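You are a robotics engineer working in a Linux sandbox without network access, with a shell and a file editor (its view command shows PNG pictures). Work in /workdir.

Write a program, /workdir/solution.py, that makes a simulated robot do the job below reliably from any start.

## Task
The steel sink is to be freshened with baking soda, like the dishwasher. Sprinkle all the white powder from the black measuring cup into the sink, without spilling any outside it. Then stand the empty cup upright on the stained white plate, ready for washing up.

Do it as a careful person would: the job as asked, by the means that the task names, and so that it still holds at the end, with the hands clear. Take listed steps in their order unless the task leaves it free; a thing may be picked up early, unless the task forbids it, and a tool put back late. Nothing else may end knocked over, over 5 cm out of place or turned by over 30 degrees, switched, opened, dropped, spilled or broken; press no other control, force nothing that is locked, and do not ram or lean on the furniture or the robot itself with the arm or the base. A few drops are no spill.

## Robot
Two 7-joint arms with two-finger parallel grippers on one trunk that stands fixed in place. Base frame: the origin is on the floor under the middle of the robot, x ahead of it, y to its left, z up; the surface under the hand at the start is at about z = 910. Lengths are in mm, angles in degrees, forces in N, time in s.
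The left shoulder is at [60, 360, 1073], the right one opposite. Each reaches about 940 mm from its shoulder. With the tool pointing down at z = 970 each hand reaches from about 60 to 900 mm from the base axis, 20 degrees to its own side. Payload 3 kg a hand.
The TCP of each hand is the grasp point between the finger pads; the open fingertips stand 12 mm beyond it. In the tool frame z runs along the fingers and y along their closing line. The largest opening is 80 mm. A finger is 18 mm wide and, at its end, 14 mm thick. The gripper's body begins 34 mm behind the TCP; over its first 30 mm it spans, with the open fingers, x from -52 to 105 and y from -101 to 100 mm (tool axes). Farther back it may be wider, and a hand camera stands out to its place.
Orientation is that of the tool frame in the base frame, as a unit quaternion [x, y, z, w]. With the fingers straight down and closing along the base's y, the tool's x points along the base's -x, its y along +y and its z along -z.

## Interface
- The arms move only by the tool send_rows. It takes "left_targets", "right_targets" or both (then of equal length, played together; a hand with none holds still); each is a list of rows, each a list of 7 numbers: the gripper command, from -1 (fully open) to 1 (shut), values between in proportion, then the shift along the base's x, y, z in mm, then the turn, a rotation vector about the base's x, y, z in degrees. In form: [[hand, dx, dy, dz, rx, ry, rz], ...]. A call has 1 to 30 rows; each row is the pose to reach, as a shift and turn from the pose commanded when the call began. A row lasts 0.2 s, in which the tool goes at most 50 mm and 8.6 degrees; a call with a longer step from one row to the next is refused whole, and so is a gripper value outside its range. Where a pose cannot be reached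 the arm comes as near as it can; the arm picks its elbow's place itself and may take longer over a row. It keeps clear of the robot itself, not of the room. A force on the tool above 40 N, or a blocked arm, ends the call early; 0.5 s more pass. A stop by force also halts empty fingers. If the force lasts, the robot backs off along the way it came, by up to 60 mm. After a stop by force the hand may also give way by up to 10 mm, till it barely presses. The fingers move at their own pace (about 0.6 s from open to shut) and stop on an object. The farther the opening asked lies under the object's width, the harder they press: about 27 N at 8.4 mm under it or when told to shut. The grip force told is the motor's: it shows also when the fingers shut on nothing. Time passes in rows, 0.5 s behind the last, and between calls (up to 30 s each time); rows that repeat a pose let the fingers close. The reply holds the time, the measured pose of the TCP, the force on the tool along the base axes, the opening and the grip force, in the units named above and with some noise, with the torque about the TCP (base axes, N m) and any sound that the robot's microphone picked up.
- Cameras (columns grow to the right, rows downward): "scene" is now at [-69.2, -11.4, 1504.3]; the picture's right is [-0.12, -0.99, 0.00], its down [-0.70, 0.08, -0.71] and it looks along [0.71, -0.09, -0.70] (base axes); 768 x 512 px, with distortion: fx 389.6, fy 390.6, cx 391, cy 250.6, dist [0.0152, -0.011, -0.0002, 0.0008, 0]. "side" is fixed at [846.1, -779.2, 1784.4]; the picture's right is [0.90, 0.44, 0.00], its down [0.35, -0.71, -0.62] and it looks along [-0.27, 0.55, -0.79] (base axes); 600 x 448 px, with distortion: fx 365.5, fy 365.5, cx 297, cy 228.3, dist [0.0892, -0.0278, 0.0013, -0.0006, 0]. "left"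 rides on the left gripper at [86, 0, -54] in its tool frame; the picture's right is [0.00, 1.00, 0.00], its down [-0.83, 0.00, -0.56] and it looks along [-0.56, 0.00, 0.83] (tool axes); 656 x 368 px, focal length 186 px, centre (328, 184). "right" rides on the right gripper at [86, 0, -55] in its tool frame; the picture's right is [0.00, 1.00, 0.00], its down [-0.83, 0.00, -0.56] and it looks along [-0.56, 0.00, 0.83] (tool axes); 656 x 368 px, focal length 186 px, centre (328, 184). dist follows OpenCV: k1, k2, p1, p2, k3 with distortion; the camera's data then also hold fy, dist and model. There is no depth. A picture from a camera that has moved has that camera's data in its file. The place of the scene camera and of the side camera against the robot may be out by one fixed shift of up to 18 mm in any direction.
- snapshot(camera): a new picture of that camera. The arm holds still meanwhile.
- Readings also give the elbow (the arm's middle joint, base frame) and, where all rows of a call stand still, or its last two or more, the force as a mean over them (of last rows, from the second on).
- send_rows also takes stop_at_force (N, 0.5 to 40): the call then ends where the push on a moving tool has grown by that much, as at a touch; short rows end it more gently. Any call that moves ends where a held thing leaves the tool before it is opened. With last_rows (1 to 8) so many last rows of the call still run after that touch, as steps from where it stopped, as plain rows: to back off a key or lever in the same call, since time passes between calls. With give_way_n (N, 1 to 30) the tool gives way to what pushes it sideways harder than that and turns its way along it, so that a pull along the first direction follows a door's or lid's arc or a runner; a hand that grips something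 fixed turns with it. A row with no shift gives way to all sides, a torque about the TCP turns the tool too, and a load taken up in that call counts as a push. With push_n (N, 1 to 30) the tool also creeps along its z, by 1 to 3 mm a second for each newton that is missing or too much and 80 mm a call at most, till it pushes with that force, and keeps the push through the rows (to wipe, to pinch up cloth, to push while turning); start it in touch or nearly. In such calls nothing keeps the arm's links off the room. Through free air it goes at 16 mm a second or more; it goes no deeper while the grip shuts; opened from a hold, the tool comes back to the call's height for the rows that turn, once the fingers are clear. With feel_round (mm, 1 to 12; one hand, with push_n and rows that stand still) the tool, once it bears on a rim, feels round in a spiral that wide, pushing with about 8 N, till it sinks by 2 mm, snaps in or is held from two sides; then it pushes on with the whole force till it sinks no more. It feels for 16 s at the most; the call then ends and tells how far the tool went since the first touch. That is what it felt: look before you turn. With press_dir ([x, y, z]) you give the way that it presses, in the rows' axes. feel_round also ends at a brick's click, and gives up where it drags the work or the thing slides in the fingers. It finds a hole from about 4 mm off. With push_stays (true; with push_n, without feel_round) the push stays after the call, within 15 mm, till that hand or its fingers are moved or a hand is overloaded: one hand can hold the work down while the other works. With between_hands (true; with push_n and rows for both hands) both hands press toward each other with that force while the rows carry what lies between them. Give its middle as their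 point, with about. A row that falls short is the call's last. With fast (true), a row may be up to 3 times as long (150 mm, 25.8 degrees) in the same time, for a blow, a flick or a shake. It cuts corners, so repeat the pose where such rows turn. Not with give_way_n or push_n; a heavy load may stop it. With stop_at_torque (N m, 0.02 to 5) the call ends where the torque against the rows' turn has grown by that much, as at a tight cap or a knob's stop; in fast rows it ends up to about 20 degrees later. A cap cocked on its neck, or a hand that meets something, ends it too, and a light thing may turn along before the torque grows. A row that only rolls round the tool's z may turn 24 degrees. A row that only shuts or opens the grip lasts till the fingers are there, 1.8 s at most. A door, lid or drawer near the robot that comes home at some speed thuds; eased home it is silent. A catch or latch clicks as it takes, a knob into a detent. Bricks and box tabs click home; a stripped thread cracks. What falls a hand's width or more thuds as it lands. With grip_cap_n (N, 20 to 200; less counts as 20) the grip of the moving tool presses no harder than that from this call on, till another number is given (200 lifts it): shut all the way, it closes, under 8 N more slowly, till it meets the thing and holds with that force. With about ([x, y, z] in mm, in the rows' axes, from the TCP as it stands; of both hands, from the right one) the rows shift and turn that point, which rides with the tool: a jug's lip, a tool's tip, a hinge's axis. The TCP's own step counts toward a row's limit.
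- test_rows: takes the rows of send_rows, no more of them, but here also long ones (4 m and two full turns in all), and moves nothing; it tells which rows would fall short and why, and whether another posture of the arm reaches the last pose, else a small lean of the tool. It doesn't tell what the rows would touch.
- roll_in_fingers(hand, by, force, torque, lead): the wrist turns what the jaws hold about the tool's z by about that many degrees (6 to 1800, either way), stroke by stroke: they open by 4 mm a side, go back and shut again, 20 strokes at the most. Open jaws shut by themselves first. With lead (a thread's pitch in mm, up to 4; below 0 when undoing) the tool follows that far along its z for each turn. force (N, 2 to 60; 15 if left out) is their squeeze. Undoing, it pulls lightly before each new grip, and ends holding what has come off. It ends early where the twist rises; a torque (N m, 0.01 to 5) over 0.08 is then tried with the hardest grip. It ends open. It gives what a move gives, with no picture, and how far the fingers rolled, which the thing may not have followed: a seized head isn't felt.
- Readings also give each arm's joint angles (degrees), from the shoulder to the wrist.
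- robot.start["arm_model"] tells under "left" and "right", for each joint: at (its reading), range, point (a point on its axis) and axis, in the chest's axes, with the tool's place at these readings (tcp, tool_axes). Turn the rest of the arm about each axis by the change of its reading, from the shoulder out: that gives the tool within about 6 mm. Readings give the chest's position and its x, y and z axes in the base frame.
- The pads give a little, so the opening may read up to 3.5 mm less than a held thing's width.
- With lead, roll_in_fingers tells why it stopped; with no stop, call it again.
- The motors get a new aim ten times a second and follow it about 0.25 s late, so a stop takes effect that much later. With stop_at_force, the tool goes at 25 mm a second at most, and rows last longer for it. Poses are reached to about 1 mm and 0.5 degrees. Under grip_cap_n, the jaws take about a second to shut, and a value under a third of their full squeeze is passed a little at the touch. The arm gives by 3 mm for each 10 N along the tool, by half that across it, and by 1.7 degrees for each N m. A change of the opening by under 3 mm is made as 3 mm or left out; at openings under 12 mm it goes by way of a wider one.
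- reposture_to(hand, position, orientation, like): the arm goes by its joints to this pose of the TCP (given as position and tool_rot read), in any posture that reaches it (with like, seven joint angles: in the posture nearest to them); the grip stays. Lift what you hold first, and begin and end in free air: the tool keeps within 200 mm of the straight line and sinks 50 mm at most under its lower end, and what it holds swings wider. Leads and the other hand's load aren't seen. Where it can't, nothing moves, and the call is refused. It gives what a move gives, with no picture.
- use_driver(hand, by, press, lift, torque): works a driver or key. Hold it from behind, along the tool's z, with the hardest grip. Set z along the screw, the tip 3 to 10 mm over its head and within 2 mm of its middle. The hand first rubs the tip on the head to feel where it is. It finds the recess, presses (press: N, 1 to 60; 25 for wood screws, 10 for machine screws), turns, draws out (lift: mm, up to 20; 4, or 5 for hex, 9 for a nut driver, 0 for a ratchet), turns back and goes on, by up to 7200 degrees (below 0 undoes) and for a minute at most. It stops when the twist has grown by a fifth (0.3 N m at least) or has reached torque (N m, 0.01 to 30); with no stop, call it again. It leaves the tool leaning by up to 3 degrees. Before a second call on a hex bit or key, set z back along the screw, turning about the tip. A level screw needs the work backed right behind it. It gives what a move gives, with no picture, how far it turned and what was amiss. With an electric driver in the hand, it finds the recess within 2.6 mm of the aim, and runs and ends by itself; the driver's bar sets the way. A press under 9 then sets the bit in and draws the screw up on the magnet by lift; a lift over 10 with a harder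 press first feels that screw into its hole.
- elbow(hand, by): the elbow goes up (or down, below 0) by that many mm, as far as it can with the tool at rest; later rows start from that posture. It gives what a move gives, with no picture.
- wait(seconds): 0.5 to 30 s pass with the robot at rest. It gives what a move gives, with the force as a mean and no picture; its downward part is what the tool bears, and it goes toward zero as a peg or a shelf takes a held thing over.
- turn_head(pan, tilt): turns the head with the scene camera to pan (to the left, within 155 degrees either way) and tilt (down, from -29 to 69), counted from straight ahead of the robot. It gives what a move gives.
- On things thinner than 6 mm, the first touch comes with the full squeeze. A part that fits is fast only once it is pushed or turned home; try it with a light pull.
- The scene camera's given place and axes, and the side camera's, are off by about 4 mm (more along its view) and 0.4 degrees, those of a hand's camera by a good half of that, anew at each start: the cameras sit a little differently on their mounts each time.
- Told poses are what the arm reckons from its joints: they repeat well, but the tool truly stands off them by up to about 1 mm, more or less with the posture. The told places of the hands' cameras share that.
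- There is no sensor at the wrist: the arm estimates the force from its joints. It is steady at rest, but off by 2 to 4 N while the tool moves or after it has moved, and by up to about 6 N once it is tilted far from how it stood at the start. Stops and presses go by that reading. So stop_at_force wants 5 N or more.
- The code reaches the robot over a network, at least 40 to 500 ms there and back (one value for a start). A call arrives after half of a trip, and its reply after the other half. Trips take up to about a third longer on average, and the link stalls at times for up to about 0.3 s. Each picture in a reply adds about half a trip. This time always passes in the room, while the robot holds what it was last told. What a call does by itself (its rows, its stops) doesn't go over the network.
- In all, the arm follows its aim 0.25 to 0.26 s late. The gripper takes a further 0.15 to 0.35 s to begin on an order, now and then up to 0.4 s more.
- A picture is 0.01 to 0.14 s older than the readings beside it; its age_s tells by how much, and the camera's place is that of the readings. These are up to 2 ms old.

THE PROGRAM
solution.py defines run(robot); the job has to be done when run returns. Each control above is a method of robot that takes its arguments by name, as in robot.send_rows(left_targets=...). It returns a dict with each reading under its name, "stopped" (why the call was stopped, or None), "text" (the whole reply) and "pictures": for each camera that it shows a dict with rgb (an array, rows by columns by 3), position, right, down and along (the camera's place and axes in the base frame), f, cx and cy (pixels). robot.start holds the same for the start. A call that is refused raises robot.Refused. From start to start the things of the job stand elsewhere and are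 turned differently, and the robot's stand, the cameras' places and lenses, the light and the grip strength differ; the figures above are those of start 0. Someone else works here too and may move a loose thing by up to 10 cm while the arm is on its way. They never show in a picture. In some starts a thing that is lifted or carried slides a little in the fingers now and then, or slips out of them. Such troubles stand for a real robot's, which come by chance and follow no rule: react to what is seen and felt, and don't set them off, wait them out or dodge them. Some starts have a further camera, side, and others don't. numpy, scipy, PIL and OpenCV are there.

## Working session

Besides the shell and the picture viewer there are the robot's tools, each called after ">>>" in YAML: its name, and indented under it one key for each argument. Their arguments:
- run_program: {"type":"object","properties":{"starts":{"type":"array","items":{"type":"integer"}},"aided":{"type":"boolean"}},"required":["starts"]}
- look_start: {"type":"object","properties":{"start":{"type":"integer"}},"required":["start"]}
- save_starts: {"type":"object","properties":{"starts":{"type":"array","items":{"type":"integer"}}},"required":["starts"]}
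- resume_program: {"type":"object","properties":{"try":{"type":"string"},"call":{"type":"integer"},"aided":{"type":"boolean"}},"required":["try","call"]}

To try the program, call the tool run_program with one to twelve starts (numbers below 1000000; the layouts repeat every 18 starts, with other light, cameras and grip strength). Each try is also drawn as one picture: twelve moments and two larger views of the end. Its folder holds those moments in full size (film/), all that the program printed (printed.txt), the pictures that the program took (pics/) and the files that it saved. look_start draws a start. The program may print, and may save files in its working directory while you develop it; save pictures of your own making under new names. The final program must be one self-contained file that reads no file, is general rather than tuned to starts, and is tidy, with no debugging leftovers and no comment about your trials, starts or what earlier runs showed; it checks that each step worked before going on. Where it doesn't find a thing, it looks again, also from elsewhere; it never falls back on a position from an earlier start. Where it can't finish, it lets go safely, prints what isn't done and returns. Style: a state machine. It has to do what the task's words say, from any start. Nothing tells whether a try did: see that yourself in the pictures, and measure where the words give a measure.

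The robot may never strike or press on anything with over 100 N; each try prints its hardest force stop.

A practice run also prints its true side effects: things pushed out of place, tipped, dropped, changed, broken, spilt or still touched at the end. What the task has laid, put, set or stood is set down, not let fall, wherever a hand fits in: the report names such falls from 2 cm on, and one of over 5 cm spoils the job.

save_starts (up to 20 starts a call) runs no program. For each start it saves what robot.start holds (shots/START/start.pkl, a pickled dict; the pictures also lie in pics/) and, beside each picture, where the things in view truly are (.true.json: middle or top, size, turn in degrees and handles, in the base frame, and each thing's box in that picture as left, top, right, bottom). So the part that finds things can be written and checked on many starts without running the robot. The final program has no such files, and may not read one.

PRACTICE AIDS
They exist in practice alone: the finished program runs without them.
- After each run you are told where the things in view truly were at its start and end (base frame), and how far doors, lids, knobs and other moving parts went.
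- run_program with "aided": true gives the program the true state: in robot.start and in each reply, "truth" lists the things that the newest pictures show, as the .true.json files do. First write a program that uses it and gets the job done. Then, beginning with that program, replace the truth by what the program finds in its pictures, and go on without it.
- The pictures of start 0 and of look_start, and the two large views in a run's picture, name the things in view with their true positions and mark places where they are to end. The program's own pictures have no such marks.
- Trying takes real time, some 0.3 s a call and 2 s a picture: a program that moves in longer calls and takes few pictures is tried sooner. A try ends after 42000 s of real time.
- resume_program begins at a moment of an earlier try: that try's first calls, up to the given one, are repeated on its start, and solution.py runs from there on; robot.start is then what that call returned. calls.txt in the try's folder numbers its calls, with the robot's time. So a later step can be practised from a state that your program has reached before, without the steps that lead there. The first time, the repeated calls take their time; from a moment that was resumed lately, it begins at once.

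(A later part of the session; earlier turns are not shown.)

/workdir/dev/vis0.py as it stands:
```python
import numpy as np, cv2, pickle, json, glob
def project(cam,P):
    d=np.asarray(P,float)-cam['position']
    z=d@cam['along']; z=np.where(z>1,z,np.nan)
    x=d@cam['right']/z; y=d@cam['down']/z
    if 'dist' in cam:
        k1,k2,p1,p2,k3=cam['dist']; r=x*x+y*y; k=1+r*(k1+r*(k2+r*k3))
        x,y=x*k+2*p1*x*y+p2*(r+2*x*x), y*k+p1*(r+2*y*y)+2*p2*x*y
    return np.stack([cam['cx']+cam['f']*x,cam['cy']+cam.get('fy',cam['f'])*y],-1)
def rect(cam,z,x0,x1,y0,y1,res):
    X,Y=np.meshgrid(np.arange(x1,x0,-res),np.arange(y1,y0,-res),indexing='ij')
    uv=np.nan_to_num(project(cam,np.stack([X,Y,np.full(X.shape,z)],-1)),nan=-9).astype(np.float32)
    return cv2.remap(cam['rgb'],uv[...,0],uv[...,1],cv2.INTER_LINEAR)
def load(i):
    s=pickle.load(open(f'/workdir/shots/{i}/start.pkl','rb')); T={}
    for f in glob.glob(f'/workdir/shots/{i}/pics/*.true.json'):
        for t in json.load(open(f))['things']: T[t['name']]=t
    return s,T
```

```bash
cd /workdir/dev && wc -l p_*.py dbg.py && cat p_head.py p_vision.py
```

```text
  130 p_arm.py
   73 p_head.py
  385 p_job.py
  171 p_vision.py
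   61 dbg.py
  820 total
"""Tip the powder from the measuring cup into the sink, then stand the cup on the plate.

Lengths are in mm and angles in degrees.  The right hand does the job, holding the cup by
its handle with the hand camera looking into it.
"""
import itertools
from collections import namedtuple
from operator import itemgetter

import cv2
import numpy as np
from scipy.spatial.transform import Rotation

# The things of the job.  The cup's frame lies in the middle of its rim, x along the handle.
COUNTER_Z = 910.0
CUP_RADIUS, CUP_FOOT_RADIUS, CUP_HEIGHT, HANDLE_END = 40.5, 34.0, 55.0, 98.0
PLATE_RADIUS, PLATE_HEIGHT, PLATE_FLOOR = 99.0, 20.0, 6.0
SINK_FRONT, SINK_BACK, SINK_SIDE = -226.0, 280.0, 268.0    # flange, from the bowl's middle
BOWL_LENGTH, BOWL_WIDTH = 376.0, 462.0
UP = np.array([0.0, 0.0, 1.0])


# ---------------------------------------------------------------------------- geometry

class Pose(namedtuple("Pose", "p r")):
    """A place and an orientation."""

    def __matmul__(self, other):
        return Pose(self.p + self.r.apply(other.p), self.r * other.r)

    def inverse(self):
        return Pose(-self.r.inv().apply(self.p), self.r.inv())

    def shifted(self, shift):
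        return Pose(self.p + shift, self.r)

    def apply(self, points):
        return self.p + self.r.apply(points)

    @property
    def heading(self):
        return bearing(self.r.apply([1, 0, 0]))

    @property
    def tilt(self):
        return float(np.degrees(np.arccos(np.clip(self.r.apply(UP)[2], -1, 1))))


def pose(x=0.0, y=0.0, z=0.0, heading=0.0, pitch=0.0):
    """Pitch raises the x axis."""
    return Pose(np.array([x, y, z], float), Rotation.from_euler("yz", [-pitch, heading], degrees=True))


def bearing(vector):
    return float(np.degrees(np.arctan2(vector[1], vector[0])))


def direction(angle):
    return np.array([np.cos(np.radians(angle)), np.sin(np.radians(angle)), 0.0])


def wrap(angle, lowest=-180.0):
    return (angle - lowest) % 360.0 + lowest


def gap(a, b):
    """Distance and angle between two poses."""
    return float(np.linalg.norm(a.p - b.p)), float(np.degrees((a.r * b.r.inv()).magnitude()))


def level_distance(a, b):
    return float(np.linalg.norm((a - b)[:2]))


# ------------------------------------------------------------------------------ vision

Outline = namedtuple("Outline", "points normals contrast signed")
first = itemgetter(0)


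def ring(radius, angles):
    normals = np.array([direction(a) for a in angles])
    return radius * normals, normals


def edge(start, end, normal, count):
    return np.linspace(start, end, count), np.tile(np.array(normal, float), (count, 1))


def outline(parts, contrast, signed=True):
    """Edge points with outward normals; a signed outline is darker inside than outside."""
    return Outline(*(np.vstack(column) for column in zip(*parts)), contrast, signed)


RIM_EDGE = ring(CUP_RADIUS, range(24, 337, 8))
HANDLE_EDGES = [edge((47, s * 11.4, -1.5), (90, s * 9.8, -1.5), (0, s, 0), 12) for s in (-1, 1)]
HANDLE_EDGES.append(edge((HANDLE_END, -3, -1.5), (HANDLE_END, 3, -1.5), (1, 0, 0), 5))
RIM = outline([RIM_EDGE], 1.0)
CUP = outline([RIM_EDGE] + HANDLE_EDGES, 1.0)
PLATE = outline([ring(PLATE_RADIUS, range(0, 360, 5))], 0.08, signed=False)
SINK = outline([edge((SINK_FRONT, -240, 0), (SINK_FRONT, 240, 0), (-1, 0, 0), 40),
                edge((SINK_BACK, -240, 0), (SINK_BACK, -70, 0), (1, 0, 0), 10),
                edge((-BOWL_LENGTH / 2, -180, 0), (-BOWL_LENGTH / 2, 180, 0), (-1, 0, 0), 20)]
               + [edge((-200, s * SINK_SIDE, 0), (250, s * SINK_SIDE, 0), (0, s, 0), 30) for s in (-1, 1)]
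               + [edge((-140, s * BOWL_WIDTH / 2, 0), (130, s * BOWL_WIDTH / 2, 0), (0, s, 0), 15) for s in (-1, 1)],
               0.25)
MATCH = {"sink": 0.3, "plate": 0.5, "cup": 0.36, "held": 0.4}    # least scores that count as found


class Picture:
    """A camera picture, in which outlines of known things are sought."""

    def __init__(self, camera):
        self.camera = camera
        self.rgb = cv2.GaussianBlur(np.asarray(camera["rgb"], np.float32), (0, 0), 0.7)
        self.shade = np.log(self.rgb.mean(axis=2) + 12.0)

    def project(self, points):
        c = self.camera
        local = (points - np.asarray(c["position"])) @ np.array([c["right"], c["down"], c["along"]]).T
        depth = np.where(local[..., 2] > 5.0, local[..., 2], np.nan)
        x, y = local[..., 0] / depth, local[..., 1] / depth
        if c.get("dist") is not None:
            k1, k2, p1, p2, k3 = c["dist"]
            rr = np.where(x * x + y * y < 2.5, x * x + y * y, np.nan)
            radial = 1 + rr * (k1 + rr * (k2 + rr * k3))
            x, y = (x * radial + 2 * p1 * x * y + p2 * (rr + 2 * x * x),
                    y * radial + 2 * p2 * x * y + p1 * (rr + 2 * y * y))
        return c["cx"] - 0.5 + c["f"] * x, c["cy"] - 0.5 + c.get("fy", c["f"]) * y

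    def sample(self, image, points):
        """The image at a grid of points in the room; NaN where they are out of view."""
        u, v = (np.nan_to_num(a, nan=-9.0).clip(-9, 9999).astype(np.float32) for a in self.project(points))
        return cv2.remap(image, u, v, cv2.INTER_LINEAR, borderValue=(np.nan,) * 4)

    def hide(self, cup):
        """Leave out the part of the picture that the held cup and the fingers cover."""
        for points in (ring(CUP_RADIUS + 3, range(0, 360, 10))[0],
                       np.array([[x, y, 0] for x in (38, HANDLE_END) for y in (-42, 42)])):
            corners = np.nan_to_num(np.column_stack(self.project(cup.apply(points)))).astype(np.int32)
            for image in (self.shade, self.rgb):
                cv2.fillConvexPoly(image, cv2.convexHull(corners), (np.nan,) * 3)

    def scores(self, shape, places, turns, probe):
        """How well the outline shows, from 0 to 1, at each of many poses."""
        inner, outer = (
            self.sample(self.shade, (shape.points + side * shape.normals) @ turns.transpose(0, 2, 1) + places[:, None])
            for side in (-probe, probe))
        step = np.tanh((outer - inner) / shape.contrast)
        step = np.maximum(step, -0.1) if shape.signed else np.abs(step)
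        return np.nansum(step, axis=1) / np.maximum(np.isfinite(step).sum(axis=1), 0.7 * step.shape[1])

    def rank(self, shape, guess, ranges, probe):
        """Poses round a guess, best first.  Ranges give offsets along and about its axes."""
        axes = ("x", "y", "z", "roll", "pitch", "yaw")
        offsets = np.array(list(itertools.product(*(ranges.get(axis, [0.0]) for axis in axes))))
        places = guess.apply(offsets[:, :3])
        turns = guess.r * Rotation.from_euler("xyz", offsets[:, 3:], degrees=True)
        matrices = turns.as_matrix()
        scores = np.concatenate([self.scores(shape, places[i:i + 4000], matrices[i:i + 4000], probe)
                                 for i in range(0, len(places), 4000)])
        return ((float(scores[i]), Pose(places[i], turns[int(i)])) for i in np.argsort(-scores))

    def fit(self, shape, guess, steps, probe, rounds=5):
        """Score and pose of the best match near a guess, by ever finer steps."""
        for n in range(rounds):
            ranges = {axis: np.arange(-2, 3) * step * 0.6 ** n for axis, step in steps.items()}
            score, guess = next(self.rank(shape, guess, ranges, max(probe, max(steps.values()) * 0.6 ** n)))
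        return score, guess

    def peaks(self, shape, centre, reach, step, count):
        """The best matches on a level patch round a centre, well apart from each other."""
        ranges = {axis: np.arange(-half, half + 1, step) for axis, half in zip("xy", reach)}
        found = []
        for _, place in itertools.islice(self.rank(shape, pose(*centre), ranges, step), 600):
            if all(level_distance(place.p, other.p) > 3 * step for other in found):
                found.append(place)
                if len(found) == count:
                    break
        return found

    def pixel_size(self, point):
        return float(np.linalg.norm(point - self.camera["position"]) / self.camera["f"])


def find_sink(picture):
    """Score and pose of the middle of the bowl, at the counter's height."""
    fits = [picture.fit(SINK, guess, {"x": 6, "y": 6, "yaw": 1.5}, 4.0)
            for guess in picture.peaks(SINK, (700, 150, COUNTER_Z), (300, 500), 10, 3)]
    return max(fits, key=first)


def plate_likeness(picture, plate):
    """1 for a disc that is white with red stains, less for anything else."""
    spots = np.array([ring(radius, range(0, 360, 6))[0] for radius in range(10, 91, 5)]) - 8 * UP
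    colours = picture.sample(picture.rgb, spots + plate.p).reshape(-1, 3) + 12.0
    red, green, _ = colours[np.isfinite(colours).all(axis=1)].T
    if len(red) < 100:
        return 0.0
    white = np.mean(red > 0.6 * np.percentile(red, 80))
    redness = np.log(red / green)
    stained = np.mean(redness > np.percentile(redness, 25) + 0.09)
    greenish = np.mean(redness < np.median(redness) - 0.12)
    return float(min(1.0, stained / 0.04) * np.clip((white - 0.5) / 0.35, 0, 1) * np.clip(1.2 - 20 * greenish, 0, 1))


def find_plate(picture, centre, reach):
    """Score and pose of the middle of the stained plate's rim."""
    fits = []
    for guess in picture.peaks(PLATE, (*centre[:2], COUNTER_Z + PLATE_HEIGHT), reach, 4, 12):
        score, plate = picture.fit(PLATE, guess, {"x": 2, "y": 2}, max(1.5, picture.pixel_size(guess.p)))
        fits.append((score * plate_likeness(picture, plate), plate))
    return max(fits, key=first)


def find_cup(picture, centre, reach, floor=COUNTER_Z):
    """Score and pose of the cup standing on a level floor."""
    fits = []
    for rim in picture.peaks(RIM, (*centre[:2], floor + CUP_HEIGHT), reach, 4, 8):
        around = {"x": [-4, 0, 4], "y": [-4, 0, 4], "yaw": np.arange(0, 360, 4)}
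        guess = next(picture.rank(CUP, rim, around, 4.0))[1]
        fits.append(picture.fit(CUP, guess, {"x": 2, "y": 2, "yaw": 2}, max(1.5, picture.pixel_size(rim.p))))
    return max(fits, key=first)


def find_held_cup(picture, guess):
    """Score and pose of the cup in the fingers, between whose pads it may slide and swing."""
    around = {"x": np.arange(-30, 16, 3), "z": np.arange(-42, 13, 3), "pitch": np.arange(-35, 21, 5)}
    steps = {"x": 1.2, "y": 1.0, "z": 1.2, "yaw": 1.0}
    _, rough = picture.fit(CUP, next(picture.rank(CUP, guess, around, 3.0))[1], steps, 1.0)
    _, best = max((picture.fit(CUP, rough @ pose(pitch=pitch), steps, 0.8, rounds=3)
                   for pitch in range(-15, 16, 3)), key=first)
    return picture.fit(CUP, best, dict.fromkeys(("x", "y", "z", "pitch", "yaw"), 0.6), 0.8, rounds=3)


def powder_share(picture, cup):
    """The share of the cup's mouth in which something light shows."""
    across = np.arange(-38.0, 38.5, 0.5)
    x, y = np.meshgrid(across, across)
    grey = picture.rgb.mean(axis=2)
    mouth = picture.sample(grey, cup.apply(np.column_stack([x.ravel(), y.ravel(), 0 * x.ravel()])).reshape(*x.shape, 3))
    inside = mouth[np.hypot(x, y) < CUP_RADIUS - 3.5]
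    return float(np.mean(inside > 0.4 * np.percentile(grey, 70)))
```

```bash
cd /workdir/dev && cat p_arm.py dbg.py build.sh t1.py
```

```text
# --------------------------------------------------------------------------------- arm
# A stance is a pose of the tool as [x, y, z, heading, lean, roll].  With the last three at 0
# the fingers point down and the camera is on the robot's side.  Lean swings the fingers toward
# the heading, roll sideways.  The heading is not wrapped: it tells how the wrist is wound.

DOWN = Rotation.from_quat([0, 1, 0, 0])
SHOULDER = np.array([60.0, -360.0, 1073.0])
UPPER_ARM, FOREARM, FOREARM_BEND, WRIST_OFFSET, HAND_LENGTH = 326.6, 392.8, 12.1, 88.0, 207.0
OPEN, AJAR, SHUT = -1.0, -0.45, 1.0
HANDLE_WIDTH = (17.0, 27.0)


class Trouble(Exception):
    """A step that did not work."""


class CupLost(Trouble):
    """The cup has left the fingers."""


def stance(point, heading=0.0, lean=0.0, roll=0.0):
    return np.array([*point, heading, lean, roll], float)


def raised(place, height):
    return place + stance(height * UP)


def pose_of(place):
    heading, lean, roll = place[3:]
    return Pose(place[:3], Rotation.from_euler("ZXY", [heading, roll, -lean], degrees=True) * DOWN)


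def stance_of(tool, near_heading):
    heading, roll, pitch = (tool.r * DOWN.inv()).as_euler("ZXY", degrees=True)
    return stance(tool.p, wrap(heading, near_heading - 180), -pitch, roll)


def comfortable(place):
    """Whether the right arm takes this stance elbow up, short of its reach and its wrist's stops."""
    x_axis, y_axis, z_axis = pose_of(place).r.as_matrix().T
    hand_end = place[:3] - HAND_LENGTH * z_axis - SHOULDER
    forearm = direction(bearing(hand_end))
    for _ in range(3):
        outward = forearm - (forearm @ z_axis) * z_axis
        wrist = hand_end - WRIST_OFFSET * outward / np.linalg.norm(outward)
        span = np.linalg.norm(wrist)
        at_wrist = np.arccos(np.clip((span ** 2 + FOREARM ** 2 - UPPER_ARM ** 2) / (2 * span * FOREARM), -1, 1))
        slope = np.arcsin(wrist[2] / span) - at_wrist - np.radians(FOREARM_BEND)
        forearm = np.cos(slope) * direction(bearing(wrist)) + np.sin(slope) * UP
    twist = wrap(bearing([-outward @ x_axis, outward @ y_axis]), bearing(wrist) - place[3] - 180)
    bend = np.degrees(np.arccos(forearm @ z_axis))
    return 230 < span < 705 and -195 < twist < 105 and bend > 12


class Arm:
    """Moves of one hand, each checked against the readings."""

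    def __init__(self, robot, side):
        self.robot, self.side = robot, side
        self.reading = robot.start
        self.fingers, self.holding, self.heading = OPEN, False, 0.0

    def read(self, name):
        return self.reading[f"{self.side}_{name}"]

    @property
    def pose(self):
        return Pose(np.array(self.read("position"), float), Rotation.from_quat(self.read("tool_rot")))

    @property
    def stance(self):
        return stance_of(self.pose, self.heading)

    def take(self, reading):
        self.reading = reading
        if self.holding and self.read("gripper_width") < HANDLE_WIDTH[0] / 2:
            self.holding = False
            raise CupLost("the cup slipped out of the fingers")

    def send(self, places, **options):
        start = self.pose
        rows = [[self.fingers, *(goal.p - start.p), *(goal.r * start.r.inv()).as_rotvec(degrees=True)]
                for goal in map(pose_of, places)]
        reading = self.robot.send_rows(**{f"{self.side}_targets": np.array(rows).tolist()}, **options)
        self.heading = (self.heading + places[-1][3]) / 2
        self.take(reading)
        self.heading = self.stance[3]
        return reading["stopped"]

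    def move(self, *places, step=40.0, turn=7.0):
        """Go through the stances, by at most step mm and turn degrees a row."""
        path = [self.stance]
        for place in places:
            way = place - path[-1]
            count = max(np.linalg.norm(way[:3]) / step, np.linalg.norm(way[3:]) / turn, 1)
            path += list(np.linspace(path[-1], place, int(np.ceil(count)) + 1)[1:])
        rows_a_call = min(30, int(165 / turn))
        for part in np.array_split(np.array(path[1:]), int(np.ceil((len(path) - 1) / rows_a_call))):
            stopped = self.send(part)
            if stopped:
                self.rest(0.5)
                raise Trouble(stopped)
            distance, angle = gap(self.pose, pose_of(part[-1]))
            if distance > 12 or angle > 5:
                raise Trouble(f"the hand fell short of its aim by {distance:.0f} mm and {angle:.0f} degrees")

    def feel_down(self, depth, force):
        """Go straight down; True if the hand met something on the way."""
        start = self.stance
        rows = [raised(start, -d) for d in np.linspace(0, depth, int(np.ceil(depth / 4)) + 1)[1:]]
        return bool(self.send(rows, stop_at_force=force))

    def set_fingers(self, command):
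        self.fingers, self.holding = command, False
        self.take(self.robot.send_rows(**{f"{self.side}_targets": [[command, 0, 0, 0, 0, 0, 0]] * 5}))

    def rest(self, seconds):
        self.take(self.robot.wait(seconds=seconds))

    def raise_elbow(self):
        """Bring the elbow back on top when it has swung aside."""
        if abs(self.read("joint angles")[2]) > 25:
            self.take(self.robot.elbow(hand=self.side, by=200))

    def look(self, camera=None):
        camera = camera or self.side
        return Picture(self.robot.snapshot(camera=camera)["pictures"][camera])



# ===== DEV ONLY =====
import pickle as _pk, builtins as _bi
_LOG = open('log.txt', 'w'); _K = {}; _SH = []
def _log(*a): _LOG.write(' '.join(map(str, a)) + '\n'); _LOG.flush()
def print(*a): _log('!!', *a); _bi.print(*a)
_JOB = [None]
def _true_cup():
    t = _K.get('measuring cup')
    if not t: return ''
    j = _JOB[0]; h = np.array(t['handles'][0], float); c = np.array(t['centre'], float)
    s = ' TRUE c%s yaw%d t%d' % (c.astype(int).tolist(), t['yaw'], t['tilt'])
    if j.arm.holding: s += ' inhand %s' % j.arm.pose.inverse().apply(h).round().astype(int).tolist()
    return s
class _R:
    def __init__(s, r): s._r = r; s.start = r.start; s.Refused = r.Refused; s._u(r.start)
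    def _u(s, rep):
        for t in rep.get('truth', []) or []:
            o = _K.get(t['name'])
            if o and t['name'] != 'measuring cup' and np.linalg.norm(np.subtract(o['centre'], t['centre'])) > 2: _log('!! TRUE MOVE', t['name'], o['centre'], t['centre'])
            _K[t['name']] = t
    def __getattr__(s, n):
        def call(**k):
            rep = getattr(s._r, n)(**k); s._u(rep)
            if n == 'snapshot':
                j = _JOB[0]
                _SH.append(dict(tag=_ST[0], cam=rep['pictures'][k['camera']], name=k['camera'], truth=dict(_K), p=j.arm.pose.p, q=j.arm.pose.r.as_quat(), holding=j.arm.holding))
                _log('  shot', len(_SH) - 1, k['camera'], _true_cup())
            elif 'right_position' in rep:
                snd = [l for l in rep['text'].split('\n') if 'sound' in l or 'hear' in l or 'thud' in l]
                _log('  %s t%.1f' % (n, rep['time_s']), np.round(rep['right_position']).astype(int).tolist(), 'j', np.round(rep['right_joint angles']).astype(int).tolist(), 'ez', int(rep['right_elbow'][2]), 'F', rep['right_contact_force'], 'w', rep['right_gripper_width'], rep['right_grasp_force'], (rep['stopped'] or '')[:70], *snd)
            return rep
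        return call
_ST = ['']
def _wrap_state(n):
    f = getattr(Job, n)
    def g(self):
        _JOB[0] = self; _ST[0] = n; _log('STATE', n, self.grip if n == 'lift' else ''); return f(self)
    g.__name__ = n; setattr(Job, n, g)
_src = list(Job.__dict__)
for _n in _src[_src.index('clear_left_arm'):_src.index('withdraw') + 1]: _wrap_state(_n)
def _wrap_find(n):
    f = globals()[n]
    def g(*a, **k):
        r = f(*a, **k)
        if isinstance(r, tuple):
            x = ''
            if n == 'find_held_cup':
                t = (_JOB[0].arm.pose.inverse() @ r[1]); x = 'inhand %s' % t.apply([75.5, 0, -3]).round().astype(int).tolist()
            _log('   ', n, '%.2f' % r[0], r[1].p.round().astype(int).tolist(), 'h%.0f t%.0f' % (r[1].heading, r[1].tilt), x)
        else: _log('   ', n, '%.4f' % r)
        return r
    globals()[n] = g
for _n in ('find_sink', 'find_plate', 'find_cup', 'find_held_cup', 'powder_share'): _wrap_find(_n)
def run(robot):
    try:
        r = _R(robot)
        if 'prelude' in globals(): prelude(r)
        Job(r).run()
    finally: _pk.dump(_SH, open('shots.pkl', 'wb'))
cd /workdir/dev; cat p_head.py p_vision.py p_arm.py p_job.py > clean.py
if [ "$1" = clean ]; then cp clean.py ../solution.py; else cat clean.py dbg.py $2 > ../solution.py; fi
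python3 -m py_compile ../solution.py; rm -rf ../__pycache__
import sys,time,pickle,json,glob
exec(open('p_head.py').read()+open('p_vision.py').read())
from vis0 import load
cam=sys.argv[1]
for i in map(int,sys.argv[2:]):
    s,T=load(i)
    if cam not in s['pictures']: continue
    P=Picture(s['pictures'][cam]); t=time.time()
    a,S=find_sink(P); t1=time.time()
    b,L=find_plate(P,(620,-300),(300,500)); t2=time.time()
    c,C=find_cup(P,(620,-200),(300,400)); t3=time.time()
    cup=T['measuring cup']; cc=np.array(cup['centre'])-29.5*direction(cup['yaw'])
    print(i,'sink %.2f'%a,(S.p-T['sink bowl']['centre'])[:2].round(),round(S.heading,1),'plate %.2f'%b,(L.p-T['used side plate']['centre'])[:2].round(),'%.2f'%stained_share(P,L),'cup %.2f'%c,(C.p-cc)[:2].round(),round(wrap(C.heading-cup['yaw'])),'t %.1f %.1f %.1f'%(t1-t,t2-t1,t3-t2))
```

```bash
cd /workdir/dev && cat p_job.py
```

```text
# --------------------------------------------------------------------------------- job

Grip = namedtuple("Grip", "flip lean roll")     # unflipped, the camera is over the cup
POURING_GRIP = Grip(0, 20, 0)                   # leaning toward the handle's end
FETCHING_GRIPS = [Grip(flip, lean, roll)
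                  for roll in (0, 12, -12, 24, -24)
                  for flip, lean in ((0, 0), (1, 0), (0, 20), (1, 15), (1, -15), (0, -12), (0, 35), (1, 28), (1, -22))]
GRIP_POINT = np.array([55.0, 0.0, -7.0])        # in the cup's frame
FOOT = np.array([0.0, 0.0, -CUP_HEIGHT])
LIP = np.array([-CUP_RADIUS, 0.0, 0.0])
CARRY_HEIGHT, CARRY_HEIGHT_AT_PLATE = 30.0, 45.0
TRAVEL_Z = 1130.0
SINK_HEADING = 160.0

# The cup's lip from the middle of the bowl (x, y, z), the handle's heading and the cup's tilt.
# The powder runs from about 70 degrees on; the hand stays in front of the tap.
OVER_BOWL = [(-60, -190, 85, 160, 0), (-85, -160, 75, 145, 35), (-95, -125, 75, 115, 68)]
SPRINKLING = [(-95, -85, 100, 101, 105), (-95, -45, 150, 97, 140)]
SHAKING = (-95, -45, 170, 97, 148)

SURVEY_STANCES = [stance((520, -120, 1300)), stance((520, -330, 1280), 0, -10), stance((480, 0, 1330), 30)]


def grasp_stance(cup, grip):
    """The stance for this grip on the cup's handle, or None if the arm cannot take it and lift."""
    turn = Rotation.from_euler("XYZ", [grip.roll, 180 + grip.lean, 180 * grip.flip], degrees=True)
    tool = cup @ Pose(GRIP_POINT, turn)
    place = stance_of(tool, bearing(tool.p - SHOULDER) + 45)
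    return place if comfortable(place) and comfortable(raised(place, 45)) else None


class Job:
    """The state machine: each state is a method that returns the next state, or None at the end."""

    MOST_STATES, MOST_TROUBLES, MOST_REGRIPS = 120, 14, 4

    def __init__(self, robot):
        self.robot = robot
        self.arm = Arm(robot, "right")
        self.sink = self.plate = self.cup = None    # poses, as last seen
        self.grip = None
        self.held = None                            # the cup's pose in the tool's frame
        self.failed_grips = set()
        self.emptied = self.standing = self.set_on_plate = False
        self.troubles = self.regrips = 0

    def run(self):
        state = self.clear_left_arm
        for _ in range(self.MOST_STATES):
            try:
                state = state()
            except (Trouble, self.robot.Refused) as trouble:
                print(f"{state.__name__}: {trouble}")
                self.troubles += 1
                if self.troubles > self.MOST_TROUBLES:
                    break
                state = self.recover
            if state is None:
                break
        self.withdraw()
        if not self.emptied:
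            print("Not done: the powder is not all in the sink.")
        if not self.standing:
            print("Not done: the cup does not stand on the plate.")
        if self.emptied and self.standing:
            print("Done: the powder is in the sink and the empty cup stands on the plate.")

    # ---- states

    def clear_left_arm(self):
        left = Arm(self.robot, "left")
        left.move(stance((400, left.stance[1], 1300)), stance((300, 560, 1300)), step=48)
        self.arm.take(left.reading)
        return self.survey

    def survey(self):
        """Find the sink, the plate and the cup, from one place after another."""
        finders = {"sink": find_sink,
                   "plate": lambda picture: find_plate(picture, (650, -300), (350, 500)),
                   "cup": lambda picture: find_cup(picture, (650, -200), (350, 500))}
        found = {}
        for place in SURVEY_STANCES:
            self.travel(place)
            for camera in ("right", "scene"):
                picture = self.arm.look(camera)
                for name in finders.keys() - found.keys():
                    score, where = finders[name](picture)
                    if score > MATCH[name]:
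                        found[name] = where
                if len(found) == len(finders):
                    self.sink, self.plate, self.cup = found["sink"], found["plate"], found["cup"]
                    return self.inspect
        print("Not found:", ", ".join(sorted(finders.keys() - found.keys())))
        return None

    def inspect(self):
        """Look at the cup from close above, and decide what is left to do."""
        offset = (self.cup.p - SHOULDER) * [1, 1, 0]
        above = SHOULDER + offset * min(1.0, 730 / np.linalg.norm(offset))
        heading = np.clip(self.arm.stance[3], bearing(offset) - 30, bearing(offset) + 130)
        self.travel(stance((above[0], above[1], TRAVEL_Z), heading))
        picture = self.arm.look()
        score, plate = find_plate(picture, self.plate.p, (130, 130))
        plate_seen = score > MATCH["plate"]
        if plate_seen:
            self.plate = plate
        if not self.see_cup(picture):
            return self.survey
        if self.set_on_plate and level_distance(self.cup.p, self.plate.p) < 30 and self.cup.tilt < 6:
            if not plate_seen:
                return self.survey
            self.standing = True
            return None
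        return self.grasp

    def grasp(self):
        self.set_on_plate = False
        choices = [(grip, grasp_stance(self.cup, grip)) for grip in [POURING_GRIP] + FETCHING_GRIPS
                   if grip not in self.failed_grips]
        self.grip, place = next((choice for choice in choices if choice[1] is not None), (None, None))
        if place is None:
            print("The cup's handle is out of reach.")
            return None
        self.failed_grips.add(self.grip)
        self.arm.fingers = AJAR
        self.travel(raised(place, 45))
        for _ in range(2):
            planned = self.cup
            if not self.see_cup(self.arm.look()) or gap(self.cup, planned)[0] > 12 or gap(self.cup, planned)[1] > 12:
                self.failed_grips.clear()
                raise Trouble("the cup is not where it was")
            place = stance_of(self.cup @ planned.inverse() @ pose_of(place), place[3])
            if self.arm.stance[2] < place[2] + 30:
                break
            self.arm.move(raised(place, 20), step=10)
        self.arm.move(raised(place, 18), step=10)
        if self.arm.feel_down(self.arm.stance[2] - place[2], 8) and self.arm.stance[2] > place[2] + 3:
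            raise Trouble("the fingers met something on their way to the handle")
        self.arm.set_fingers(SHUT)
        if not HANDLE_WIDTH[0] < self.arm.read("gripper_width") < HANDLE_WIDTH[1]:
            self.arm.set_fingers(AJAR)
            raise Trouble("the fingers did not close on the handle")
        self.arm.holding = True
        self.failed_grips.clear()
        self.held = pose_of(place).inverse() @ self.cup
        return self.lift

    def lift(self):
        goal = self.plate.p if self.emptied and self.grip == POURING_GRIP else self.free_spot()
        self.arm.move(raised(self.arm.stance, self.carry_height(goal) - self.foot_height()), step=10)
        if self.grip != POURING_GRIP:
            return self.turn_cup
        if self.grip_has_slid() and level_distance(self.cup.p, self.plate.p) > PLATE_RADIUS + CUP_RADIUS:
            return self.regrip
        return self.carry_to_plate if self.emptied else self.carry_to_sink

    def turn_cup(self):
        """Bring the cup where, and turn it so that, its handle can be taken for pouring."""
        headings = (130, 190) if self.grip.flip == 0 else (-10, 0)
        self.carry(self.free_spot(), float(np.clip(self.arm.stance[3], *headings)))
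        self.set_down(COUNTER_Z)
        return self.inspect

    def regrip(self):
        self.regrips += 1
        self.set_down(COUNTER_Z)
        return self.inspect

    def carry_to_sink(self):
        self.carry(self.free_spot(), SINK_HEADING)
        return self.regrip if self.grip_has_slid() else self.pour

    def pour(self):
        """Tip the cup over the bowl, moving it along with a light shake, until it looks empty."""
        for stage in OVER_BOWL:
            self.arm.move(self.pouring_stance(stage), step=28, turn=5)
            self.see_held_cup()
            self.arm.raise_elbow()
        for start, end in zip(OVER_BOWL[-1:] + SPRINKLING, SPRINKLING):
            self.shake(np.linspace(start, end, 17)[1:], 5)
            picture = self.see_held_cup()
            self.arm.raise_elbow()
        for _ in range(4):
            self.emptied = powder_share(picture, self.cup) < 0.002
            if self.emptied:
                break
            self.arm.move(self.pouring_stance(SHAKING), step=20, turn=4)
            self.shake([SHAKING] * 12, 14)
            picture = self.see_held_cup()
        return self.leave_sink

    def leave_sink(self):
        """Right the cup over the bowl, then bring it back over the counter."""
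        stages = [stage for stage in OVER_BOWL + SPRINKLING if stage[4] < self.held_cup().tilt - 10]
        self.arm.move(*(self.pouring_stance(stage) for stage in stages[::-1]), self.pouring_stance(OVER_BOWL[0]), step=35)
        picture = self.see_held_cup()
        self.emptied = self.emptied and powder_share(picture, self.cup) < 0.05
        self.carry(self.free_spot(), SINK_HEADING)
        if not self.emptied:
            raise Trouble("there is still powder in the cup")
        return self.regrip if self.grip_has_slid() else self.carry_to_plate

    def carry_to_plate(self):
        """Stop short of the plate to see where it is now, then go over its middle."""
        heading = float(np.interp(self.plate.p[0] - self.sink.p[0], [-150, 20], [110, 160]))
        away = direction(bearing(self.free_spot() - self.plate.p))
        for distance in (120, 160, 190):
            self.carry(self.plate.p + distance * away, heading, CARRY_HEIGHT_AT_PLATE)
            picture = self.see_held_cup()
            picture.hide(self.cup)
            score, plate = find_plate(picture, self.plate.p, (130, 130))
            if score > MATCH["plate"]:
                self.plate = plate
                self.carry(plate.p, heading, CARRY_HEIGHT_AT_PLATE)
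                return self.stand_on_plate
        self.carry(self.free_spot(), heading, CARRY_HEIGHT_AT_PLATE)
        self.set_down(COUNTER_Z)
        return self.survey

    def stand_on_plate(self):
        self.see_held_cup()
        self.arm.move(self.carrying_stance(self.plate.p, self.arm.stance[3], PLATE_HEIGHT + 5), step=10)
        picture = self.see_held_cup()
        picture.hide(self.cup)
        score, plate = picture.fit(PLATE, self.plate, {"x": 2, "y": 2}, 1.5)
        if score < MATCH["plate"]:
            self.arm.move(raised(self.arm.stance, CARRY_HEIGHT_AT_PLATE - self.foot_height()), step=10)
            raise Trouble("the plate is not where it was")
        self.plate = plate
        self.set_down(COUNTER_Z + PLATE_FLOOR)
        self.set_on_plate = True
        return self.inspect

    def recover(self):
        """Go on from a step that did not work, by what the hand holds now."""
        if not self.arm.holding:
            self.rise()
            self.arm.set_fingers(AJAR)
            return self.survey if self.cup is None else self.inspect
        if self.grip != POURING_GRIP:
            return self.regrip
        if self.over_sink():
            return self.leave_sink
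        return self.carry_to_plate if self.emptied else self.carry_to_sink

    def withdraw(self):
        """Leave the hand empty and clear of everything."""
        try:
            if self.arm.holding:
                if self.over_sink():
                    self.arm.move(self.pouring_stance(OVER_BOWL[0]), step=25)
                self.carry(self.free_spot(), self.arm.stance[3], CARRY_HEIGHT_AT_PLATE)
                self.set_down(COUNTER_Z)
            self.rise()
        except (Trouble, self.robot.Refused) as trouble:
            print(f"withdraw: {trouble}")

    # ---- seeing

    def see_cup(self, picture):
        """Find the free cup near where it was."""
        score, cup = find_cup(picture, self.cup.p, (140, 140))
        if level_distance(cup.p, self.plate.p) < PLATE_RADIUS + CUP_FOOT_RADIUS:
            score, cup = find_cup(picture, cup.p, (16, 16), COUNTER_Z + PLATE_FLOOR)
        if score > MATCH["cup"]:
            self.cup = cup
        return score > MATCH["cup"]

    def see_held_cup(self):
        """Measure how the cup lies in the fingers, and return the picture."""
        picture = self.arm.look()
        score, cup = find_held_cup(picture, self.held_cup())
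        if score > MATCH["held"]:
            self.held = self.arm.pose.inverse() @ cup
        else:
            self.arm.rest(0.5)
        self.cup = self.held_cup()
        return picture

    def held_cup(self):
        return self.arm.pose @ self.held

    def grip_has_slid(self):
        """Whether the handle has crept so far toward the fingertips that a fresh grip is due."""
        self.see_held_cup()
        tool = self.held.inverse()
        slide = tool.p - GRIP_POINT
        swing = abs(self.level_lean() + self.grip.lean)
        return self.regrips < self.MOST_REGRIPS and (slide[2] > 7 or slide[0] > 18 or swing > 16)

    def level_lean(self):
        """The tool's lean at which the held cup is level."""
        return float(-np.degrees(np.arcsin(self.held.r.apply(UP)[0])))

    def foot_height(self):
        cup = self.held_cup()
        return cup.apply(FOOT)[2] - CUP_FOOT_RADIUS * np.sin(np.radians(cup.tilt)) - COUNTER_Z

    def over_sink(self):
        return self.sink.inverse().apply(self.held_cup().p)[1] > -SINK_SIDE

    def free_spot(self):
        """A place on the counter beside the sink, clear of the plate."""
        spots = [self.sink.apply([x, -SINK_SIDE - 72, 0]) for x in (-150, -210, -80, -10)]
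        return max(spots, key=lambda spot: min(level_distance(spot, self.plate.p), 175))

    # ---- moving

    def rise(self):
        """Lift the empty hand to the height at which it travels, drawing in as needed."""
        place = self.arm.stance
        if place[2] < TRAVEL_Z - 10:
            clear = raised(place, min(45, TRAVEL_Z - place[2]))
            self.arm.move(clear, self.drawn_in(clear), step=25)

    @staticmethod
    def drawn_in(place):
        """A stance at travelling height, over the given one or as near as the arm's reach allows."""
        above = raised(place, max(0.0, TRAVEL_Z - place[2]))
        inward = -direction(bearing(place[:3] - SHOULDER))
        choices = [above + stance(d * inward) for d in range(0, 160, 10)]
        return next(filter(comfortable, choices), above)

    def travel(self, place):
        """Bring the empty hand to a stance over the top of the things on the counter."""
        self.rise()
        start, over = self.arm.stance, self.drawn_in(place)
        way = [self.drawn_in(between) for between in np.linspace(start, over, 5)[1:-1]]
        self.arm.move(*way, over, place)

    def placing_stance(self, point, goal, heading, lean, roll=0.0):
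        """The stance that brings a point of the held cup to a goal."""
        offset = (pose_of(stance(np.zeros(3), heading, lean, roll)) @ self.held).apply(point)
        return stance(goal - offset, heading, lean, roll)

    def carrying_stance(self, spot, heading, height):
        lean, roll = (self.level_lean(), 0.0) if self.grip == POURING_GRIP else self.arm.stance[4:]
        return self.placing_stance(FOOT, np.array([spot[0], spot[1], COUNTER_Z + height]), heading, lean, roll)

    def pouring_stance(self, stage):
        *lip, heading, tilt = stage
        place = self.placing_stance(LIP, self.sink.apply(lip), heading + self.sink.heading, tilt + self.level_lean())
        wrist_z = place[2] + HAND_LENGTH * np.cos(np.radians(place[4]))
        return raised(place, max(0.0, COUNTER_Z + 110 - wrist_z))

    def carry_height(self, spot):
        way = np.linspace(self.held_cup().p, spot, 20)
        near_plate = min(level_distance(point, self.plate.p) for point in way) < PLATE_RADIUS + CUP_RADIUS + 20
        return CARRY_HEIGHT_AT_PLATE if near_plate else CARRY_HEIGHT

    def carry(self, spot, heading, height=None):
        """Carry the cup low and level; most of a turn waits until the cup is well on its way."""
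        height = height or self.carry_height(spot)
        if self.foot_height() < height - 8:
            self.arm.move(raised(self.arm.stance, height - self.foot_height()), step=10)
        start, start_heading = self.held_cup().apply(FOOT), self.arm.stance[3]
        shares = np.linspace(0, 1, 9)[1:]
        self.arm.move(*(self.carrying_stance(start + (spot - start) * share * (2 - share),
                                             start_heading + (heading - start_heading) * share, height)
                        for share in shares), step=35)

    def shake(self, stages, width):
        """Go through the pouring stages one a row, swaying the cup from side to side."""
        sways = [0, 1, -1] + [1, -1] * len(stages)
        places = [self.pouring_stance(stage) + stance(width * sway * direction(stage[3] + 90))
                  for stage, sway in zip(stages, sways)]
        end = self.pouring_stance(stages[-1])
        self.arm.move(*places, end, end, end, step=45, turn=5.5)

    def set_down(self, floor):
        """Lower the cup until it is felt to stand, let go and lift the hand away."""
        height = floor - COUNTER_Z
        self.arm.move(self.carrying_stance(self.held_cup().apply(FOOT), self.arm.stance[3], height + 12), step=8)
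        for _ in range(3):
            touched = self.arm.feel_down(max(4.0, self.foot_height() - height + 7), 6)
            if touched and self.foot_height() < height + 4:
                break
        self.cup = self.held_cup()
        self.arm.set_fingers(AJAR)
        self.rise()


def run(robot):
    Job(robot).run()
```

```bash
cd /workdir/dev && sed -i 's/stained_share/plate_likeness/' t1.py && (python3 t1.py right 0 1 2 3 4 5 6 7 8 9 10 11 12 13 14 15 16 17 > /tmp/r.txt & python3 t1.py scene 0 1 2 3 4 5 6 7 8 9 10 11 12 13 14 15 16 17 > /tmp/s.txt; wait); cat /tmp/r.txt /tmp/s.txt; nproc
```

```text
0 sink 0.64 [0. 9.] 0.8 plate 0.76 [4. 0.] 1.00 cup 0.49 [1. 3.] -1 t 0.2 0.4 0.3
1 sink 0.56 [2. 2.] -0.5 plate 0.78 [ 2. -2.] 1.00 cup 0.39 [ 3. -0.] 0 t 0.1 0.4 0.3
2 sink 0.64 [-2.  7.] 0.7 plate 0.74 [-4.  3.] 1.00 cup 0.64 [-4.  3.] 0 t 0.1 0.4 0.3
3 sink 0.54 [6. 4.] 0.0 plate 0.76 [ 1. -2.] 1.00 cup 0.58 [ 4. -2.] -1 t 0.1 0.4 0.3
4 sink 0.51 [3. 0.] -0.4 plate 0.78 [ 2. -1.] 1.00 cup 0.58 [ 2. -2.] 0 t 0.1 0.4 0.3
5 sink 0.58 [2. 6.] 0.0 plate 0.78 [1. 0.] 1.00 cup 0.56 [-0.  1.] 0 t 0.1 0.4 0.3
6 sink 0.49 [-1.  3.] 0.2 plate 0.74 [-1.  3.] 1.00 cup 0.40 [-9. -1.] -4 t 0.1 0.4 0.3
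7 sink 0.73 [1. 4.] -0.3 plate 0.74 [-2.  1.] 1.00 cup 0.49 [-5. -0.] -1 t 0.1 0.4 0.3
8 sink 0.65 [-2. -3.] 0.5 plate 0.79 [ 0. -0.] 1.00 cup 0.59 [-1. -1.] 0 t 0.1 0.4 0.3
9 sink 0.63 [1. 3.] 0.4 plate 0.74 [ 1. -2.] 1.00 cup 0.47 [-0. -0.] -1 t 0.1 0.4 0.3
10 sink 0.62 [2. 6.] 0.0 plate 0.76 [2. 1.] 1.00 cup 0.56 [0. 2.] 0 t 0.1 0.4 0.3
11 sink 0.41 [1. 4.] -0.2 plate 0.79 [-1.  3.] 1.00 cup 0.52 [-3.  0.] 0 t 0.1 0.4 0.3
12 sink 0.58 [-2.  7.] 0.4 plate 0.76 [-1. -1.] 1.00 cup 0.32 [   6. -433.] 118 t 0.1 0.4 0.3
13 sink 0.58 [1. 6.] -0.3 plate 0.69 [-3. -1.] 1.00 cup 0.51 [-0.  2.] 0 t 0.1 0.4 0.3
14 sink 0.42 [39.  4.] 0.4 plate 0.77 [-1. -4.] 1.00 cup 0.45 [-0. -0.] -1 t 0.1 0.4 0.3
15 sink 0.60 [ 4. -4.] -0.9 plate 0.79 [-2. -6.] 1.00 cup 0.73 [-1. -5.] 0 t 0.1 0.4 0.3
16 sink 0.39 [5. 4.] 0.0 plate 0.74 [2. 2.] 1.00 cup 0.64 [ 2. -1.] 0 t 0.1 0.4 0.3
17 sink 0.57 [-3.  4.] 0.4 plate 0.75 [-2. -1.] 1.00 cup 0.49 [-1. -0.] 0 t 0.1 0.4 0.3
0 sink 0.69 [-8.  5.] 0.2 plate 0.75 [-15.  19.] 1.00 cup 0.47 [-16.  13.] 0 t 0.2 0.5 0.3
1 sink 0.72 [-10.  -1.] 0.6 plate 0.65 [-5.  0.] 1.00 cup 0.47 [-10.   4.] 1 t 0.2 0.5 0.3
2 sink 0.60 [ -4. -16.] -0.3 plate 0.71 [-9.  5.] 1.00 cup 0.50 [-12.  -1.] 0 t 0.2 0.5 0.3
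3 sink 0.74 [-5.  3.] 0.4 plate 0.72 [-7. 12.] 1.00 cup 0.47 [-8.  7.] 0 t 0.2 0.5 0.3
4 sink 0.65 [ -8. -17.] 0.8 plate 0.84 [-7. -5.] 1.00 cup 0.53 [-8. -5.] 0 t 0.1 0.5 0.3
5 sink 0.67 [ -2. -13.] 0.1 plate 0.71 [-3. -4.] 1.00 cup 0.40 [-8. -4.] -13 t 0.2 0.5 0.3
6 sink 0.67 [-11.  -3.] 0.0 plate 0.72 [-11.   9.] 1.00 cup 0.49 [-16.   7.] 0 t 0.2 0.5 0.3
7 sink 0.66 [-14.   1.] 0.2 plate 0.73 [-12.  11.] 1.00 cup 0.40 [-22.   8.] -14 t 0.2 0.5 0.3
8 sink 0.69 [-2.  1.] 0.3 plate 0.67 [0. 9.] 1.00 cup 0.50 [-4.  7.] 0 t 0.2 0.5 0.3
9 sink 0.60 [-21.  -4.] 0.1 plate 0.64 [-20.  10.] 1.00 cup 0.43 [-31.   5.] 0 t 0.2 0.5 0.3
10 sink 0.60 [ -6. -14.] 0.2 plate 0.69 [-5. -4.] 1.00 cup 0.45 [-10.  -5.] 0 t 0.2 0.5 0.3
11 sink 0.55 [-12. -14.] -0.2 plate 0.66 [-10.   7.] 1.00 cup 0.42 [-21.   2.] 2 t 0.2 0.5 0.3
12 sink 0.74 [-11.   3.] -0.2 plate 0.74 [-15.  16.] 1.00 cup 0.46 [-18.   8.] -1 t 0.2 0.5 0.3
13 sink 0.75 [ -5. -17.] -0.4 plate 0.74 [-14.  -6.] 1.00 cup 0.45 [-12.  -8.] 0 t 0.2 0.5 0.3
14 sink 0.71 [-17.  -4.] 0.0 plate 0.75 [-19.   5.] 1.00 cup 0.47 [-25.   3.] -1 t 0.2 0.5 0.3
15 sink 0.72 [ -9. -12.] 0.6 plate 0.67 [-5. -7.] 1.00 cup 0.48 [-9. -5.] 1 t 0.2 0.5 0.3
16 sink 0.66 [ 6. -3.] -0.2 plate 0.68 [-1. -2.] 1.00 cup 0.56 [-0. -4.] -1 t 0.2 0.5 0.3
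17 sink 0.75 [-6.  5.] 0.4 plate 0.70 [-7. 12.] 1.00 cup 0.51 [-9.  8.] 1 t 0.2 0.5 0.3
2
```

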